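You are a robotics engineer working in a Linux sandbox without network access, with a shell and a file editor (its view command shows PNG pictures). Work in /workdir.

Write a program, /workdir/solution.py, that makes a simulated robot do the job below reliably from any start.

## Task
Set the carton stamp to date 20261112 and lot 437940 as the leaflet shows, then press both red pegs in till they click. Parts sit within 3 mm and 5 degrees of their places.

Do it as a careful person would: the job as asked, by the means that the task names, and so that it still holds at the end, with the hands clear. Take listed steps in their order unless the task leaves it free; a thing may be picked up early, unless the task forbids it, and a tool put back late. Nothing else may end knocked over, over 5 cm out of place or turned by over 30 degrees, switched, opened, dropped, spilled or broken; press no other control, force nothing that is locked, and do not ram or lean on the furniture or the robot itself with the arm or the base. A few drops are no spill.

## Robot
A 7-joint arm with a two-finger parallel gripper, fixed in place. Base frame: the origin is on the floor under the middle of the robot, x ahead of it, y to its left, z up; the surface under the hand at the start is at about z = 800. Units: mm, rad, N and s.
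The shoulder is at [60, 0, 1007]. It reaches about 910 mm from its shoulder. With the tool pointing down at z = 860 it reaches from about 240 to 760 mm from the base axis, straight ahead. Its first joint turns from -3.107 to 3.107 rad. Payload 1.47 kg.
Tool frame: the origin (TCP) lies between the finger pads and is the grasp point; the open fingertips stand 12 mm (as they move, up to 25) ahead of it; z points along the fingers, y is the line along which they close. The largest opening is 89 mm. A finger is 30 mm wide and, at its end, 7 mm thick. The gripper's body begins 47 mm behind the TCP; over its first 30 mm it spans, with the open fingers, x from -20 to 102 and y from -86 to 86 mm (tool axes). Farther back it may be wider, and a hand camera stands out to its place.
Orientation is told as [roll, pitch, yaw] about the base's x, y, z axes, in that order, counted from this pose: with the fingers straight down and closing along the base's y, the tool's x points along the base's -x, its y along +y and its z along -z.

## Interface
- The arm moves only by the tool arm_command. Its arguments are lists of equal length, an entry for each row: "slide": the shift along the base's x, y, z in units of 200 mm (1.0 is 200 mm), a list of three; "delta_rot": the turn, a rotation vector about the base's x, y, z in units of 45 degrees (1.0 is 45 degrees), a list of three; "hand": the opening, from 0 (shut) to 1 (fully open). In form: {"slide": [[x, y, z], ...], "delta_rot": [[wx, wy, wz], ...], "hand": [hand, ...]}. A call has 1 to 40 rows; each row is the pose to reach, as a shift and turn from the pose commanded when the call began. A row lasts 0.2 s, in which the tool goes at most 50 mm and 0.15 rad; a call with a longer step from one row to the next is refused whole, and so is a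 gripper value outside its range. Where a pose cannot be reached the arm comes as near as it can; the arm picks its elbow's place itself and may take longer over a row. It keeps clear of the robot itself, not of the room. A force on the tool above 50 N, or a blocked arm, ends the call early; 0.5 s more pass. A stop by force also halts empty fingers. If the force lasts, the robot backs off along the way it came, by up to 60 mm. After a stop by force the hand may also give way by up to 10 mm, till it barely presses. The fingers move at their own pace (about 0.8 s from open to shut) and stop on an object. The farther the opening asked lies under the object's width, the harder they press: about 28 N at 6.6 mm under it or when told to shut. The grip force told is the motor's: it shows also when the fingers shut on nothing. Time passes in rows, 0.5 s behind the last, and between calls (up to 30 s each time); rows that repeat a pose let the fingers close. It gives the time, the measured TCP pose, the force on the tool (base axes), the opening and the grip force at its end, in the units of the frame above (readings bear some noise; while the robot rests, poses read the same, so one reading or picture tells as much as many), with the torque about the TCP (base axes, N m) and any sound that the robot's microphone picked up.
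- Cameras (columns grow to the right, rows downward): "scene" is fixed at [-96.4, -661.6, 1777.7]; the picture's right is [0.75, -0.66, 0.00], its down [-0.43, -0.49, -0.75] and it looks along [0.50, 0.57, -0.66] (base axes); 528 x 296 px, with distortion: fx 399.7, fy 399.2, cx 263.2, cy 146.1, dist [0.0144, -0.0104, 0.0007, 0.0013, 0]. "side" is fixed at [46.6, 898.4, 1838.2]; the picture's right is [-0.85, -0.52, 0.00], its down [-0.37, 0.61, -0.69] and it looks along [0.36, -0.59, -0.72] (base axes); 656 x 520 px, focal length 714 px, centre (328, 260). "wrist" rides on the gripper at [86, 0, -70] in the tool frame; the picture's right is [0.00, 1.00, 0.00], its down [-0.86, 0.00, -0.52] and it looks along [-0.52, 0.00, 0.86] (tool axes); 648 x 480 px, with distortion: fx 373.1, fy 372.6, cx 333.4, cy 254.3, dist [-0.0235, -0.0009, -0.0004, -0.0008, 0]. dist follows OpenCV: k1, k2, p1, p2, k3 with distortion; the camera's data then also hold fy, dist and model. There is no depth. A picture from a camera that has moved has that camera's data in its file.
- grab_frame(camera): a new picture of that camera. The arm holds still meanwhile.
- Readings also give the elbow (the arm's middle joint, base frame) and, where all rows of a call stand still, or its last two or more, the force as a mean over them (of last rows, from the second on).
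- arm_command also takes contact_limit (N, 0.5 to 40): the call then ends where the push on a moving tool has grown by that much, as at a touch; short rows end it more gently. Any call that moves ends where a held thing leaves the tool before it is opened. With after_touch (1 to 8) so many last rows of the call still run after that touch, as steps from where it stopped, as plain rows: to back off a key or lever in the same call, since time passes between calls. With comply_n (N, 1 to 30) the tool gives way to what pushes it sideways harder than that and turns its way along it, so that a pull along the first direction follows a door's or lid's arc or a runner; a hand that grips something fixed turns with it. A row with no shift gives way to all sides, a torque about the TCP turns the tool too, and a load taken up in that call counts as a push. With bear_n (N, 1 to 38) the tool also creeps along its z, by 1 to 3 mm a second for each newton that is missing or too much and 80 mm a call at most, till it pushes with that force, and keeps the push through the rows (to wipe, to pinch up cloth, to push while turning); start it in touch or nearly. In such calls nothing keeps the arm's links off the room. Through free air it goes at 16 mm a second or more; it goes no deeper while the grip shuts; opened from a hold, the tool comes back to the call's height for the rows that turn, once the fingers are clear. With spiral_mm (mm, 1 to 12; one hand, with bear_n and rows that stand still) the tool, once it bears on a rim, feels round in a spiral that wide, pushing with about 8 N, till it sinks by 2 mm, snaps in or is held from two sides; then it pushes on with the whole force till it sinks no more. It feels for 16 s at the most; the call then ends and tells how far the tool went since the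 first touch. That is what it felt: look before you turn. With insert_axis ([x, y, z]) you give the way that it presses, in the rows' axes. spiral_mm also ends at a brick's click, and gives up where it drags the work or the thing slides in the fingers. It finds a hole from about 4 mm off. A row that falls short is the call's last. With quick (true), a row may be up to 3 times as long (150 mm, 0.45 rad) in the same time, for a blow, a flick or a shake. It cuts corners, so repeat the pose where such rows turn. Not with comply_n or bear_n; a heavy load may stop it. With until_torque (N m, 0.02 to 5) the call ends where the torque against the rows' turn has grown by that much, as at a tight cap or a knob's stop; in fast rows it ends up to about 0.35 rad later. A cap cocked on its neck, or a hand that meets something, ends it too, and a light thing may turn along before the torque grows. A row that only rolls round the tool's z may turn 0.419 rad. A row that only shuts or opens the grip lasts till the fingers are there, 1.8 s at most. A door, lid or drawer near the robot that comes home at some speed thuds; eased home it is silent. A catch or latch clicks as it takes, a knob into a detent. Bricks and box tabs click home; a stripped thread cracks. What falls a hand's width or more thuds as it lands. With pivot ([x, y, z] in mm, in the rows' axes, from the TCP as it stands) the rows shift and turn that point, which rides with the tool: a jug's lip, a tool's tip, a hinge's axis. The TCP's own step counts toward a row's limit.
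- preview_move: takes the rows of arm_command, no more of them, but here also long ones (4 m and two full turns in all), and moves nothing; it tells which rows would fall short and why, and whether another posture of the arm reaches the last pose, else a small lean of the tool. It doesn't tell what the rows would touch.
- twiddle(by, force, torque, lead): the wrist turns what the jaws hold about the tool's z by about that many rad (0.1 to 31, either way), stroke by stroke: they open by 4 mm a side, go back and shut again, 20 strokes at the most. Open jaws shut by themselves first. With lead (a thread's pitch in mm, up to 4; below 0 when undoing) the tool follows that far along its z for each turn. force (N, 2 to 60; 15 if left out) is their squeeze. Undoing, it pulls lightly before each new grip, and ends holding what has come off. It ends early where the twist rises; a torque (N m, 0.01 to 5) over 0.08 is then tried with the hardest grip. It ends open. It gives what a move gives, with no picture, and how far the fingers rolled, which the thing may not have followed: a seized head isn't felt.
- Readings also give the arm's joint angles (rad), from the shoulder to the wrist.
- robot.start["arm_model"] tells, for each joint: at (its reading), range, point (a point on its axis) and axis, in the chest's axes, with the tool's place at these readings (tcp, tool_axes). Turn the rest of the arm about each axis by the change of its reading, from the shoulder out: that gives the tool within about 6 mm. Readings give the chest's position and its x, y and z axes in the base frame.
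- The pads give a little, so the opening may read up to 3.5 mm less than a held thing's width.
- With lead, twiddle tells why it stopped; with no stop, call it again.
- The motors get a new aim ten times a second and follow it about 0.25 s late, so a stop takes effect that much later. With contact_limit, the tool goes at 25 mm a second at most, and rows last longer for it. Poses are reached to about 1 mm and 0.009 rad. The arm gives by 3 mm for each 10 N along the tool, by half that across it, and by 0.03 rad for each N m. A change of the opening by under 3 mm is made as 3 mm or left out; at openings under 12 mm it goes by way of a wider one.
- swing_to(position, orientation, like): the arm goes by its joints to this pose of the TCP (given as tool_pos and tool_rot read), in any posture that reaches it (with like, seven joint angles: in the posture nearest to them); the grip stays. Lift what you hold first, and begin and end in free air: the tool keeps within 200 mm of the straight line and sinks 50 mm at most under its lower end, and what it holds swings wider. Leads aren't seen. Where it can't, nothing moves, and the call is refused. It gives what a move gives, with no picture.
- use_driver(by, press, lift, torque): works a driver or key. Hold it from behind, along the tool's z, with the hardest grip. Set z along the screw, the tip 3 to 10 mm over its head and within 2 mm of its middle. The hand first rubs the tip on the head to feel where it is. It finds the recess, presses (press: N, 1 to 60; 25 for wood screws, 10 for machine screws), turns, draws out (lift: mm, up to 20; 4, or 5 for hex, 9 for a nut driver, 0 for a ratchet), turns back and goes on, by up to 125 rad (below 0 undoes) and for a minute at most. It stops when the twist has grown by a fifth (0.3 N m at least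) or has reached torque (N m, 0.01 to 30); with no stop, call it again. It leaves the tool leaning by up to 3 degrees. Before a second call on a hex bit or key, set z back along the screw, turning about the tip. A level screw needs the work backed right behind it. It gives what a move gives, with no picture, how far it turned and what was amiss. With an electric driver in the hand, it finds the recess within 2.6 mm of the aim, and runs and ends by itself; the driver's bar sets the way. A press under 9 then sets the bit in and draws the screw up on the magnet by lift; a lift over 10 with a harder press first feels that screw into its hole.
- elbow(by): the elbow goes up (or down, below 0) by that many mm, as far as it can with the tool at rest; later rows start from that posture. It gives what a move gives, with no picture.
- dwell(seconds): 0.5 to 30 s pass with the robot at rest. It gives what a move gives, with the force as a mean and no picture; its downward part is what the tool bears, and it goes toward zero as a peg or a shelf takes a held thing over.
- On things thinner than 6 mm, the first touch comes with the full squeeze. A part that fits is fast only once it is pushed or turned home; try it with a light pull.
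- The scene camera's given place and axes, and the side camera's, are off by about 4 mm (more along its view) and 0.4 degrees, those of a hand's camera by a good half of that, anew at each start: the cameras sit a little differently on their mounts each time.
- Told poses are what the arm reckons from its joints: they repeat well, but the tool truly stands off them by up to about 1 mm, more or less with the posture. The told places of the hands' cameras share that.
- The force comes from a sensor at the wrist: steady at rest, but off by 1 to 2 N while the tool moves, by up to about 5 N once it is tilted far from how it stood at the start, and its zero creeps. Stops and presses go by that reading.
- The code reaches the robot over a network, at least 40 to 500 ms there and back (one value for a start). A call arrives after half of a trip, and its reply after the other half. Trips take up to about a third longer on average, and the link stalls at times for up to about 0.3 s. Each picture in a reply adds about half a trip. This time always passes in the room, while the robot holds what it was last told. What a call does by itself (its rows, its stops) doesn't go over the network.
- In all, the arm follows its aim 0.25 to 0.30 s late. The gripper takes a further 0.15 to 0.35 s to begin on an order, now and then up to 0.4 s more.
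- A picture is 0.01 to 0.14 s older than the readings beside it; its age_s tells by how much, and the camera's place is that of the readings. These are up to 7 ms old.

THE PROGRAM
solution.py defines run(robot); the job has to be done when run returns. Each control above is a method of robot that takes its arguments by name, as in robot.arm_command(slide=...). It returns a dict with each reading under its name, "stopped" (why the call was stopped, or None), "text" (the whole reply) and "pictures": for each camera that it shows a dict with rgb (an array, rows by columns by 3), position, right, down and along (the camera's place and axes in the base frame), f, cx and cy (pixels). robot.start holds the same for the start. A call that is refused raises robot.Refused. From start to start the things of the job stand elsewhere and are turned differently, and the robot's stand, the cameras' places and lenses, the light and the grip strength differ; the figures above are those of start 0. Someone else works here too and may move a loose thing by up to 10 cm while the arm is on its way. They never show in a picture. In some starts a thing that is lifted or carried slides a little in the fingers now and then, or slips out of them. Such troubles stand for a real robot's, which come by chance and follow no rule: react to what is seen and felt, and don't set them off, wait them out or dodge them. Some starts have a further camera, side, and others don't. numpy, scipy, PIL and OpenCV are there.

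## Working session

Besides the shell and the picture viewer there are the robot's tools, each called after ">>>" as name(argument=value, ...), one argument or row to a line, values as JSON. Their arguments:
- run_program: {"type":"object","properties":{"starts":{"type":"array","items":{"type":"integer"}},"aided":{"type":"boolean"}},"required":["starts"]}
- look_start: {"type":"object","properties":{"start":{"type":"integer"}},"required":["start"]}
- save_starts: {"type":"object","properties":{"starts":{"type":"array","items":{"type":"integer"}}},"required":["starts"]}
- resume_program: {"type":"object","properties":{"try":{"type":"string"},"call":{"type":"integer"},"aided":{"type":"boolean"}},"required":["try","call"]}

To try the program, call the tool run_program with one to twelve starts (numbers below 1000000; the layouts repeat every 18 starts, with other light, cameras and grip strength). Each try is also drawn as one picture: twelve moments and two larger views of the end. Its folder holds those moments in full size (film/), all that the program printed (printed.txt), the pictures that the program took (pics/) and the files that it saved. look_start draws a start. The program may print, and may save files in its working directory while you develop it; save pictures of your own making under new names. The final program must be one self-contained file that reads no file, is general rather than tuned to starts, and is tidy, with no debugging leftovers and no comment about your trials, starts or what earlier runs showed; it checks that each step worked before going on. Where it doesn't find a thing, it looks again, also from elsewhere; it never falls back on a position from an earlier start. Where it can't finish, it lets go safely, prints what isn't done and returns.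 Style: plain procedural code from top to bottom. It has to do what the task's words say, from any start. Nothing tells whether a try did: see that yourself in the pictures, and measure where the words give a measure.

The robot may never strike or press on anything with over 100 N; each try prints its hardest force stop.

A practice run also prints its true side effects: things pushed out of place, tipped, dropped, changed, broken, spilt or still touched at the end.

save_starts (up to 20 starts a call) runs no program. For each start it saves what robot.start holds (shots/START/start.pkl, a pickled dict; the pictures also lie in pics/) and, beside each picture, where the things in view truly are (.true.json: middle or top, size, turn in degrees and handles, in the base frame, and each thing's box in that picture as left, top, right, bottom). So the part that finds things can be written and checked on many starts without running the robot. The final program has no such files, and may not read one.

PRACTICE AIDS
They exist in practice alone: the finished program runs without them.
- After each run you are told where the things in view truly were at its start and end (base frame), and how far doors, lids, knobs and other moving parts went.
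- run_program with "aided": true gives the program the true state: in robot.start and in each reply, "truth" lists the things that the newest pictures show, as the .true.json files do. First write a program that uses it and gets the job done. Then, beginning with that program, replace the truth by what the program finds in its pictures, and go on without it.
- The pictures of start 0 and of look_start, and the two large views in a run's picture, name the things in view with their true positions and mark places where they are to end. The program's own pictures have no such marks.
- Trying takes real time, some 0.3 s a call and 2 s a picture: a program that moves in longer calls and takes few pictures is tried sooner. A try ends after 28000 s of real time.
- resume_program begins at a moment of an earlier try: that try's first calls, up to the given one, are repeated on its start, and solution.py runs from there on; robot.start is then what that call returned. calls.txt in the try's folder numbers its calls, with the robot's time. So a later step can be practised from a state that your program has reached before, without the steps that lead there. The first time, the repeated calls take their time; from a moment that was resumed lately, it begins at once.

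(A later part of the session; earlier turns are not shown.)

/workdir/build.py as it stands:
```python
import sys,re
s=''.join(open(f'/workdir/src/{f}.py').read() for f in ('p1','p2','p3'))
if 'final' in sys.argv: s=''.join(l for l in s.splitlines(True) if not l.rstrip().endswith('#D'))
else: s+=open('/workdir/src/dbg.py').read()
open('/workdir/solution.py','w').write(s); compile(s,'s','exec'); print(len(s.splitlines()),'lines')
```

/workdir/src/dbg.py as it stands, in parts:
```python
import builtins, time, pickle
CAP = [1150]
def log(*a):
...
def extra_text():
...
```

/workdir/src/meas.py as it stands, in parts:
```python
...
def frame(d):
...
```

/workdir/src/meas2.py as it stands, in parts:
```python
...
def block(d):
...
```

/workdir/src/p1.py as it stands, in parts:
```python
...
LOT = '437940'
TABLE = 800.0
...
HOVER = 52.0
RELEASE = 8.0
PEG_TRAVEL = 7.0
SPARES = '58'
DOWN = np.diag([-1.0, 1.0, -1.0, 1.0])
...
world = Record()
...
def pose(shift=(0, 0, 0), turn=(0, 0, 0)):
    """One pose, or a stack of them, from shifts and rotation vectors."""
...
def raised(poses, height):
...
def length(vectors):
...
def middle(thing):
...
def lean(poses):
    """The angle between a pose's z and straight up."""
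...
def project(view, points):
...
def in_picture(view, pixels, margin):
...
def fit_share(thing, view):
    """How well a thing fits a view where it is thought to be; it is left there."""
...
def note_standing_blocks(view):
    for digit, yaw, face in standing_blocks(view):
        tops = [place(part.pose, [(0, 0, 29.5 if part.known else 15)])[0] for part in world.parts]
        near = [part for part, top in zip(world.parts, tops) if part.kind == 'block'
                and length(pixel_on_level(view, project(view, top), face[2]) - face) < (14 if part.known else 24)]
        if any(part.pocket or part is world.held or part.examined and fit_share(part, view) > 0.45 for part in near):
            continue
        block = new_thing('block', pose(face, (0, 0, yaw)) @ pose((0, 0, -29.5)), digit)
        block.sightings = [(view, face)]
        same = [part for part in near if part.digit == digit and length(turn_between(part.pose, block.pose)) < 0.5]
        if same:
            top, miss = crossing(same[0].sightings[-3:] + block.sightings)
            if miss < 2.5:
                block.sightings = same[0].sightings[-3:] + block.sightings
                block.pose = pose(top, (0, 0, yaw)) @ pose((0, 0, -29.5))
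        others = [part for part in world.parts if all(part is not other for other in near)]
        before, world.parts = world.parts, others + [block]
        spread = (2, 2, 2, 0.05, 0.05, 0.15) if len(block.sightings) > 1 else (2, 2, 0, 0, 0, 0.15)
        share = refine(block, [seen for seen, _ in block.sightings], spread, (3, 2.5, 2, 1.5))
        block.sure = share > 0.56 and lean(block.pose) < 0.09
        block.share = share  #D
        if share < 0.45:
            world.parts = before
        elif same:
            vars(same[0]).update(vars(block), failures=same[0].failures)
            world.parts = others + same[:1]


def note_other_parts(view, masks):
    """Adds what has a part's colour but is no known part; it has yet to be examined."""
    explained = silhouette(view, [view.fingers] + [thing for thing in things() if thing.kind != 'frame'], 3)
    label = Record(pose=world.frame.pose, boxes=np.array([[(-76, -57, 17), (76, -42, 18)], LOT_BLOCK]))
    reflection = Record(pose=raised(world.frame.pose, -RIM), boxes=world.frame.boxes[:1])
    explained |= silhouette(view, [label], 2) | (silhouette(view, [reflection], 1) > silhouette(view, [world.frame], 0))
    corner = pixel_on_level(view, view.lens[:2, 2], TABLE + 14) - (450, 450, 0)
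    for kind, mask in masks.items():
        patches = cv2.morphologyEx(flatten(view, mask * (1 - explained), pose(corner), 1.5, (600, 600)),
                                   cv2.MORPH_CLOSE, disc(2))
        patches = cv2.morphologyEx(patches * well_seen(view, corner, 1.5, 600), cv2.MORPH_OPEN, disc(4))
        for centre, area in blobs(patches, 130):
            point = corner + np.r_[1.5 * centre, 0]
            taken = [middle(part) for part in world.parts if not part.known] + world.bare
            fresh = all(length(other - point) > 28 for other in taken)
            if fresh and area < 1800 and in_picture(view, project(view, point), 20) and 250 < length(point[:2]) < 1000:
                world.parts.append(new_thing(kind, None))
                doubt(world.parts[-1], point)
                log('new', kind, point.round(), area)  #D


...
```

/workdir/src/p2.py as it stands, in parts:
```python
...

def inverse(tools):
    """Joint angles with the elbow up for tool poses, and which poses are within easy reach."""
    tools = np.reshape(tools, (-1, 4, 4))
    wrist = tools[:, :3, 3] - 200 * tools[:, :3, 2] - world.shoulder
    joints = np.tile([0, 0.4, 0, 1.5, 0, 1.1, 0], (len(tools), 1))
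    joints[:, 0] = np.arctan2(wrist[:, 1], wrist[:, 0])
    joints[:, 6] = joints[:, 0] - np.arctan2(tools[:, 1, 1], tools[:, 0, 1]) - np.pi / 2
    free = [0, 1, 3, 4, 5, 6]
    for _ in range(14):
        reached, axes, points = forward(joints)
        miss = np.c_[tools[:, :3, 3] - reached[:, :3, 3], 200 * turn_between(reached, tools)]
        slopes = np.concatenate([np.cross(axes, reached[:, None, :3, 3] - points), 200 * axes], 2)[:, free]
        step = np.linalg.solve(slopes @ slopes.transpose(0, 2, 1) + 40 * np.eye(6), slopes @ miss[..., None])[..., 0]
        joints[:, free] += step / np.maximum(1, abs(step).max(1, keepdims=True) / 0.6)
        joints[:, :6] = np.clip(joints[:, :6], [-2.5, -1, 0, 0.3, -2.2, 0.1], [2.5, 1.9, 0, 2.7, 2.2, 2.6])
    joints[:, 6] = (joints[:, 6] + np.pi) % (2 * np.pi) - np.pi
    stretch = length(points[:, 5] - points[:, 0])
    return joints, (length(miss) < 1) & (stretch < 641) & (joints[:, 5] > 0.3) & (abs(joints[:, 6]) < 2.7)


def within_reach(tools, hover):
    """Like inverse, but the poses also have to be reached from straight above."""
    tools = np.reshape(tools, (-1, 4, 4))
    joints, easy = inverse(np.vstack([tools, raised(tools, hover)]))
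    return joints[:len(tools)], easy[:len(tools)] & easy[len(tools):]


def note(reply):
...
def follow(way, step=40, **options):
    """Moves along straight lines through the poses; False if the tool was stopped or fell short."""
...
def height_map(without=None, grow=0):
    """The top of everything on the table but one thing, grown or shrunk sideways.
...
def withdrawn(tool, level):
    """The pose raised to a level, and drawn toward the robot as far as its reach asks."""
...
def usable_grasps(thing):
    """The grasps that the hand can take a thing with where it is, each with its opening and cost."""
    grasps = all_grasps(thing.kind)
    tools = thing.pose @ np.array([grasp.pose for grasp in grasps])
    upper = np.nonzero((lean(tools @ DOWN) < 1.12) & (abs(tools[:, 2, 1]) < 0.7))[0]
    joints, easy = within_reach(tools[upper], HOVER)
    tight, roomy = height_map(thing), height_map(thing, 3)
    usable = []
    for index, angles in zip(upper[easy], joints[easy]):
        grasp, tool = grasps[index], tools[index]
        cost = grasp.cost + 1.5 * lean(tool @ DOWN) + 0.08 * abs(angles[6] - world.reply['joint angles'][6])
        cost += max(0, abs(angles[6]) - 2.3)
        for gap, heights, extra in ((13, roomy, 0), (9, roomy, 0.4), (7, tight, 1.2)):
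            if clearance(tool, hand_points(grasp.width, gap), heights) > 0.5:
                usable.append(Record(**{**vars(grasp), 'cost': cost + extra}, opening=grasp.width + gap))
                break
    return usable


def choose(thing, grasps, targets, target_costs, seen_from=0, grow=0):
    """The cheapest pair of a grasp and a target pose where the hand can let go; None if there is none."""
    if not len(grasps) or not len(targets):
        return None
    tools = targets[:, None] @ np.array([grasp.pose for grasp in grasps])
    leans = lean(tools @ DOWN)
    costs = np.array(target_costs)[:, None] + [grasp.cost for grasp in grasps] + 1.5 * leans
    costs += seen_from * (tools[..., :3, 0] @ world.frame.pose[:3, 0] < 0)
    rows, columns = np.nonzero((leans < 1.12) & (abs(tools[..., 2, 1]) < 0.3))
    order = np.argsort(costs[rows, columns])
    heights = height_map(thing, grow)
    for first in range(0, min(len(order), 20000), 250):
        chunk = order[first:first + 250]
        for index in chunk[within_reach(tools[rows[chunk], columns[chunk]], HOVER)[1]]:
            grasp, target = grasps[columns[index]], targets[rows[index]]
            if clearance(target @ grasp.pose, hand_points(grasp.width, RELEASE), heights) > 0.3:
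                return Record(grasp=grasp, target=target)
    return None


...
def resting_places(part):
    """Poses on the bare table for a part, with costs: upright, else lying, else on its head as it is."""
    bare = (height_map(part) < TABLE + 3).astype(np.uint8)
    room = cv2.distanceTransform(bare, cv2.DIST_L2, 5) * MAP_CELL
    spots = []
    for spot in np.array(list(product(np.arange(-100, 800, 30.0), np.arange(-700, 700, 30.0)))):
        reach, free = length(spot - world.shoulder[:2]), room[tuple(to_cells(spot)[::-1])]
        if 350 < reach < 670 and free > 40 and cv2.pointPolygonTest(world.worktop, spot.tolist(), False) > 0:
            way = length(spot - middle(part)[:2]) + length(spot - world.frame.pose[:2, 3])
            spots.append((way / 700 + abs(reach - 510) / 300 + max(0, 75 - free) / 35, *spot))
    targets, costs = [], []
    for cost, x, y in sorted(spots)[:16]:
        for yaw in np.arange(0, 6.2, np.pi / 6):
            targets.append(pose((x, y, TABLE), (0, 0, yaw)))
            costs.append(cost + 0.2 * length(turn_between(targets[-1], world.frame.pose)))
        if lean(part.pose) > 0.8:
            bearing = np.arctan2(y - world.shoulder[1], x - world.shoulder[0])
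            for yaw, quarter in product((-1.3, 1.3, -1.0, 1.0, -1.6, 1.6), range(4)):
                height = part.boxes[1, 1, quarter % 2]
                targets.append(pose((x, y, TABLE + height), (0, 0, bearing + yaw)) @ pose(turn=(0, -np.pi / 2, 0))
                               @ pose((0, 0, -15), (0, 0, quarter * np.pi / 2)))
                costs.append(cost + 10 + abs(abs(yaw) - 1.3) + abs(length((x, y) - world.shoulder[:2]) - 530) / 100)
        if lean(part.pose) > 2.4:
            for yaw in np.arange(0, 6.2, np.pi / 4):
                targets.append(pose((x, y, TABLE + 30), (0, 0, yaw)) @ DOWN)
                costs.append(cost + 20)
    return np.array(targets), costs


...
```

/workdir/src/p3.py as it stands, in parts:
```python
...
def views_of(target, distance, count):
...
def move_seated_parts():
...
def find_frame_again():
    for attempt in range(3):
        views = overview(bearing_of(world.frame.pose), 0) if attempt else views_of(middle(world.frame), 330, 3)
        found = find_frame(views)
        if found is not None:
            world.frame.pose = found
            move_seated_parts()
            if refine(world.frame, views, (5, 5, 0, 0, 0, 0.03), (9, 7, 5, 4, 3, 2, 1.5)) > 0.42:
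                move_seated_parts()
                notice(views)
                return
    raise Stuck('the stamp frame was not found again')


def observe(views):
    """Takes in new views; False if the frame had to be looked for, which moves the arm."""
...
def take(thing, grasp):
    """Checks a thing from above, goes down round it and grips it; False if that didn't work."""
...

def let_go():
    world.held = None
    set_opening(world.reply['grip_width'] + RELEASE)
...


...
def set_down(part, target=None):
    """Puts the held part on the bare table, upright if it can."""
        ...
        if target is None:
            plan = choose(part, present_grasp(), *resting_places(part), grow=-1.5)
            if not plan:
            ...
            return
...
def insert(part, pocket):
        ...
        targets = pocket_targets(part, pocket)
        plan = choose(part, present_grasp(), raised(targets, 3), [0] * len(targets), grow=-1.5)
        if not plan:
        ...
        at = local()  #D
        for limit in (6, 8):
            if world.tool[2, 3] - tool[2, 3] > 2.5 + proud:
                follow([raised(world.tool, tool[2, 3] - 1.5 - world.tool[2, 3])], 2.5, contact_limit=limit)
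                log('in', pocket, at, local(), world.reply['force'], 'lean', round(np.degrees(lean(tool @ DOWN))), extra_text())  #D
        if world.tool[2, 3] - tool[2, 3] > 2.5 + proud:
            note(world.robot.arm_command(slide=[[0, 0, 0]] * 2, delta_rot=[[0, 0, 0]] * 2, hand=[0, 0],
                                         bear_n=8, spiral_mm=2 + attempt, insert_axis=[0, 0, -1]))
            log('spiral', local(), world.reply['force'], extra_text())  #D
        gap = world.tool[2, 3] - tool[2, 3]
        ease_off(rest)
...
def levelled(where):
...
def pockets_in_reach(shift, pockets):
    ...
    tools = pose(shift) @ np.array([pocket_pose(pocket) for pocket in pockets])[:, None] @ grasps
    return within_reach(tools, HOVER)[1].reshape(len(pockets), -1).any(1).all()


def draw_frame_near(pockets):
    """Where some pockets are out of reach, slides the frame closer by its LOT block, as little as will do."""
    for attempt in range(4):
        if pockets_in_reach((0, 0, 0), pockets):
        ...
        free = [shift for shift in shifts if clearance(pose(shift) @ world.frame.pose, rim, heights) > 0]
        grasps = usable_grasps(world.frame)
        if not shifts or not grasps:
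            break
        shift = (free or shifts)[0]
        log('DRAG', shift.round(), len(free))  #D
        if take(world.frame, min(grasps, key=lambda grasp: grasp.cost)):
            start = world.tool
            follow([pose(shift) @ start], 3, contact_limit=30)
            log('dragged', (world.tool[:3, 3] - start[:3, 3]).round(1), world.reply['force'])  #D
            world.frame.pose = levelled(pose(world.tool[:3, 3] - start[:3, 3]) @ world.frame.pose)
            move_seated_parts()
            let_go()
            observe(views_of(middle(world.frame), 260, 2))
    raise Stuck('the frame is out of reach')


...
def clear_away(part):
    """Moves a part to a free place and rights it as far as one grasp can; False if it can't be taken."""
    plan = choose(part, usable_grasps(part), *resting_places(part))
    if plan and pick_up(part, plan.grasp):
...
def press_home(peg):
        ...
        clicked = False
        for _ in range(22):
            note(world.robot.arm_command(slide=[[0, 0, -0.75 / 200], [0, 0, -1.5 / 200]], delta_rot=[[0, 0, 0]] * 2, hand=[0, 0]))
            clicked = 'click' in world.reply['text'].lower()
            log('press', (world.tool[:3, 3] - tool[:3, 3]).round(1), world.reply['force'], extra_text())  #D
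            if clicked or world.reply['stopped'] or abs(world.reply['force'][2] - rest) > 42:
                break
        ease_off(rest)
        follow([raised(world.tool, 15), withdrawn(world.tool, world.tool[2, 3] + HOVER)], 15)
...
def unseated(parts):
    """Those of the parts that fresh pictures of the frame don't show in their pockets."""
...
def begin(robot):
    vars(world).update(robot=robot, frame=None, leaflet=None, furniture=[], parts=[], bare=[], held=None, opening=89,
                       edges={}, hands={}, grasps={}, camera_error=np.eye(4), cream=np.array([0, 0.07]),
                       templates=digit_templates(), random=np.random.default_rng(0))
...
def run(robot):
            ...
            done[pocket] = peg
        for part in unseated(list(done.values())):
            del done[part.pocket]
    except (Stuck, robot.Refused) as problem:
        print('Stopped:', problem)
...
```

View /workdir/runs/011_start12/film.png

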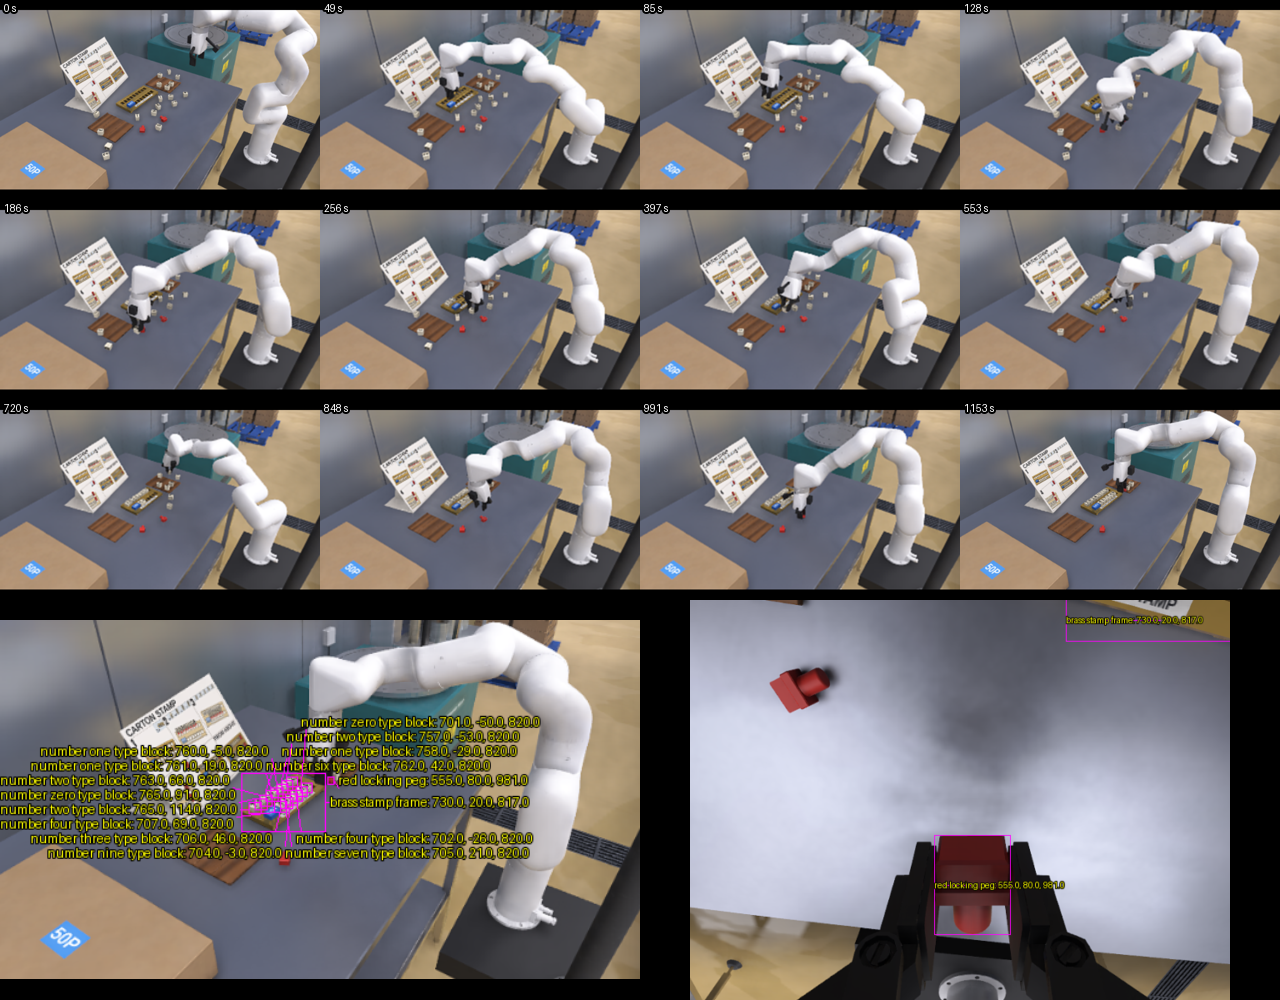

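```bash
cd /workdir && python3 - <<'EOF'
def sub(f,pairs):
    p=open(f).read()
    for a,b in pairs:
        assert p.count(a)==1,(f,a,p.count(a))
        p=p.replace(a,b)
    open(f,'w').write(p)
sub('src/p1.py',[
("""        others = [part for part in world.parts if all(part is not other for other in near)]
""","""        rivals = [fit_share(part, view) for part in near if part.sure and not same]
        others = [part for part in world.parts if all(part is not other for other in near)]
"""),
("        if share < 0.45:\n            world.parts = before","        if share < max([0.45] + [rival + 0.1 for rival in rivals]):\n            world.parts = before"),
("if fresh and area < 1800 and in_picture(view, project(view, point), 20) and 250 < length(point[:2]) < 1000:",
 "if fresh and area < 1800 and in_picture(view, project(view, point), 20) and 300 < length(point[:2]) < 1000:"),
("PEG_TRAVEL = 7.0","PEG_TRAVEL = 6.0"),
])
sub('src/p2.py',[
('''def inverse(tools):
    """Joint angles with the elbow up for tool poses, and which poses are within easy reach."""''',
'''def inverse(tools, slack=0):
    """Joint angles with the elbow up for tool poses, and which poses are within easy reach, or slack mm past it."""'''),
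("    return joints, (length(miss) < 1) & (stretch < 641) & (joints[:, 5] > 0.3) & (abs(joints[:, 6]) < 2.7)",
 "    bent = (stretch < 641 + slack) & (joints[:, 5] > 0.3 - slack / 100) & (abs(joints[:, 6]) < 2.7 + slack / 100)\n    return joints, bent & (length(miss) < 1)"),
("def within_reach(tools, hover):","def within_reach(tools, slack=0):"),
("inverse(np.vstack([tools, raised(tools, hover)]))","inverse(np.vstack([tools, raised(tools, HOVER)]), slack)"),
("within_reach(tools[upper], HOVER)","within_reach(tools[upper])"),
("def choose(thing, grasps, targets, target_costs, seen_from=0, grow=0):\n    \"\"\"The cheapest pair of a grasp and a target pose where the hand can let go; None if there is none.\"\"\"",
 "def choose(thing, grasps, targets, target_costs, seen_from=0):\n    \"\"\"The cheapest pair of a grasp and a target pose where the hand can let go; None if there is none.\n\n    A plan made beforehand keeps margins, which a thing that is already held may use up.\n    \"\"\""),
("    heights = height_map(thing, grow)\n","    heights, slack = (height_map(thing, -1.5), 3) if thing is world.held else (height_map(thing), -3)\n"),
("within_reach(tools[rows[chunk], columns[chunk]], HOVER)","within_reach(tools[rows[chunk], columns[chunk]], slack)"),
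("costs.append(cost + 20)","costs.append(cost + 20 + length((x, y) - world.shoulder[:2]) / 50)"),
])
sub('src/p3.py',[
("*resting_places(part), grow=-1.5)","*resting_places(part))"),
("[0] * len(targets), grow=-1.5)","[0] * len(targets))"),
("within_reach(tools, HOVER)[1].reshape","within_reach(tools, -3)[1].reshape"),
("""        for limit in (6, 8):
            if world.tool[2, 3] - tool[2, 3] > 2.5 + proud:
                follow([raised(world.tool, tool[2, 3] - 1.5 - world.tool[2, 3])], 2.5, contact_limit=limit)
                log('in', pocket, at, local(), world.reply['force'], 'lean', round(np.degrees(lean(tool @ DOWN))), extra_text())  #D
        if world.tool[2, 3] - tool[2, 3] > 2.5 + proud:
            note(world.robot.arm_command(slide=[[0, 0, 0]] * 2, delta_rot=[[0, 0, 0]] * 2, hand=[0, 0],
                                         bear_n=8, spiral_mm=2 + attempt, insert_axis=[0, 0, -1]))
            log('spiral', local(), world.reply['force'], extra_text())  #D
""","""        follow([raised(tool, -1.5)], 2.5, contact_limit=6)
        log('in', pocket, at, local(), world.reply['force'], 'lean', round(np.degrees(lean(tool @ DOWN))), extra_text())  #D
        for search in ({}, {'spiral_mm': 2 + attempt}):
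            if world.tool[2, 3] - tool[2, 3] > 2.5 + proud:
                note(world.robot.arm_command(slide=[[0, 0, 0]] * 3, delta_rot=[[0, 0, 0]] * 3, hand=[0] * 3,
                                             bear_n=8, insert_axis=[0, 0, -1], **search))
                log('spiral' if search else 'bear', local(), world.reply['force'], extra_text())  #D
"""),
('''def draw_frame_near(pockets):
    """Where some pockets are out of reach, slides the frame closer by its LOT block, as little as will do."""
''','''def slide_frame(shift):
    """Slides the frame over the table by its LOT block."""
    grasps = usable_grasps(world.frame)
    if grasps and take(world.frame, min(grasps, key=lambda grasp: grasp.cost)):
        start = world.tool
        follow([pose(shift) @ start], 3, contact_limit=30)
        log('dragged', shift.round(1), (world.tool[:3, 3] - start[:3, 3]).round(1), world.reply['force'])  #D
        before = world.frame.pose
        world.frame.pose = levelled(pose(world.tool[:3, 3] - start[:3, 3]) @ before)
        move_seated_parts()
        let_go()
        observe(views_of(middle(world.frame), 260, 2))
        world.frame_shift = world.frame_shift + world.frame.pose[:3, 3] - before[:3, 3]


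def draw_frame_near(pockets):
    """Where some pockets are out of reach, slides the frame closer, as little as will do."""
'''),
("""        grasps = usable_grasps(world.frame)
        if not shifts or not grasps:
            break
        shift = (free or shifts)[0]
        log('DRAG', shift.round(), len(free))  #D
        if take(world.frame, min(grasps, key=lambda grasp: grasp.cost)):
            start = world.tool
            follow([pose(shift) @ start], 3, contact_limit=30)
            log('dragged', (world.tool[:3, 3] - start[:3, 3]).round(1), world.reply['force'])  #D
            world.frame.pose = levelled(pose(world.tool[:3, 3] - start[:3, 3]) @ world.frame.pose)
            move_seated_parts()
            let_go()
            observe(views_of(middle(world.frame), 260, 2))
""","""        if shifts:
            slide_frame((free or shifts)[0])
"""),
("""        for _ in range(22):
            note(world.robot.arm_command(slide=[[0, 0, -0.75 / 200], [0, 0, -1.5 / 200]], delta_rot=[[0, 0, 0]] * 2, hand=[0, 0]))
            clicked = 'click' in world.reply['text'].lower()
            log('press', (world.tool[:3, 3] - tool[:3, 3]).round(1), world.reply['force'], extra_text())  #D
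            if clicked or world.reply['stopped'] or abs(world.reply['force'][2] - rest) > 42:
                break
""","""        for _ in range(24):
            push = world.reply['force'][2] - rest
            if clicked or world.reply['stopped'] or push > 43:
                break
            step = np.r_[0.6 * (tool - world.tool)[:2, 3], -np.clip((46 - push) / 4, 1.5, 4)]
            note(world.robot.arm_command(slide=np.outer((0.5, 1), step / 200).tolist(), delta_rot=[[0, 0, 0]] * 2,
                                         hand=[0, 0]))
            clicked = 'click' in world.reply['text'].lower()
            log('press', (world.tool[:3, 3] - tool[:3, 3]).round(1), world.reply['force'], extra_text())  #D
"""),
("""        for part in unseated(list(done.values())):
            del done[part.pocket]
    except""","""        for attempt in range(3):
            if length(world.frame_shift) > 4:
                slide_frame(-world.frame_shift)
        for part in unseated(list(done.values())):
            del done[part.pocket]
    except"""),
("edges={}, hands={}, grasps={}, camera_error","edges={}, hands={}, grasps={}, frame_shift=np.zeros(3), camera_error"),
("""            let_go()
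    follow([withdrawn(world.tool, TABLE + 200)])""","""    if world.opening == 0 and world.reply['grip_width'] > 14:
        let_go()
    follow([withdrawn(world.tool, TABLE + 200)])"""),
])
sub('src/dbg.py',[("CAP = [1150]","CAP = [1300]")])
EOF
python3 build.py && python3 -m pyflakes solution.py 2>/dev/null | head; python3 src/t14.py block 9
```

```text
1611 lines
350 30/60:90 c1.1 | 30/60:90 c1.2 | 30/60:90 c1.2 | 30/60:90 c1.2 | 30/60:90 c1.1 | 30/60:90 c1.1 | 30/60:90 c1.1
425 30/60:90 c1.1 | 30/60:90 c1.1 | 30/60:90 c1.2 | 30/60:90 c1.2 | 30/60:90 c1.1 | 30/60:90 c1.1 | 30/60:90 c1.1
500 30/60:90 c1.1 | 30/60:90 c1.1 | 30/60:90 c1.2 | 30/60:90 c1.2 | 30/60:90 c1.1 | 50/40:90 c1.1 | 30/60:90 c1.1
575 50/40:90 c1.0 | 30/60:90 c1.1 | 30/60:90 c1.0 |  0/ 0:180 c0.1 | 50/40:90 c1.1 | 50/40:90 c1.0 | 50/40:90 c1.0
650 50/40:90 c1.0 | 30/60:90 c1.0 | 30/60:90 c1.0 |  0/ 0:180 c0.1 | 50/40:90 c1.0 | 50/40:90 c1.0 | 50/40:90 c1.0
725 10/10:180 c0.3 | 30/60:90 c1.0 | 30/60:90 c1.0 | 10/10:180 c0.2 | 50/40:90 c1.0 | 50/40:90 c1.0 | 10/10:180 c0.3
800 20/20:180 c1.2 | 30/30:180 c0.7 | 30/60:90 c1.0 | 20/20:180 c0.8 | 50/40:90 c1.1 | 30/30:180 c0.6 | 20/20:180 c1.2
```

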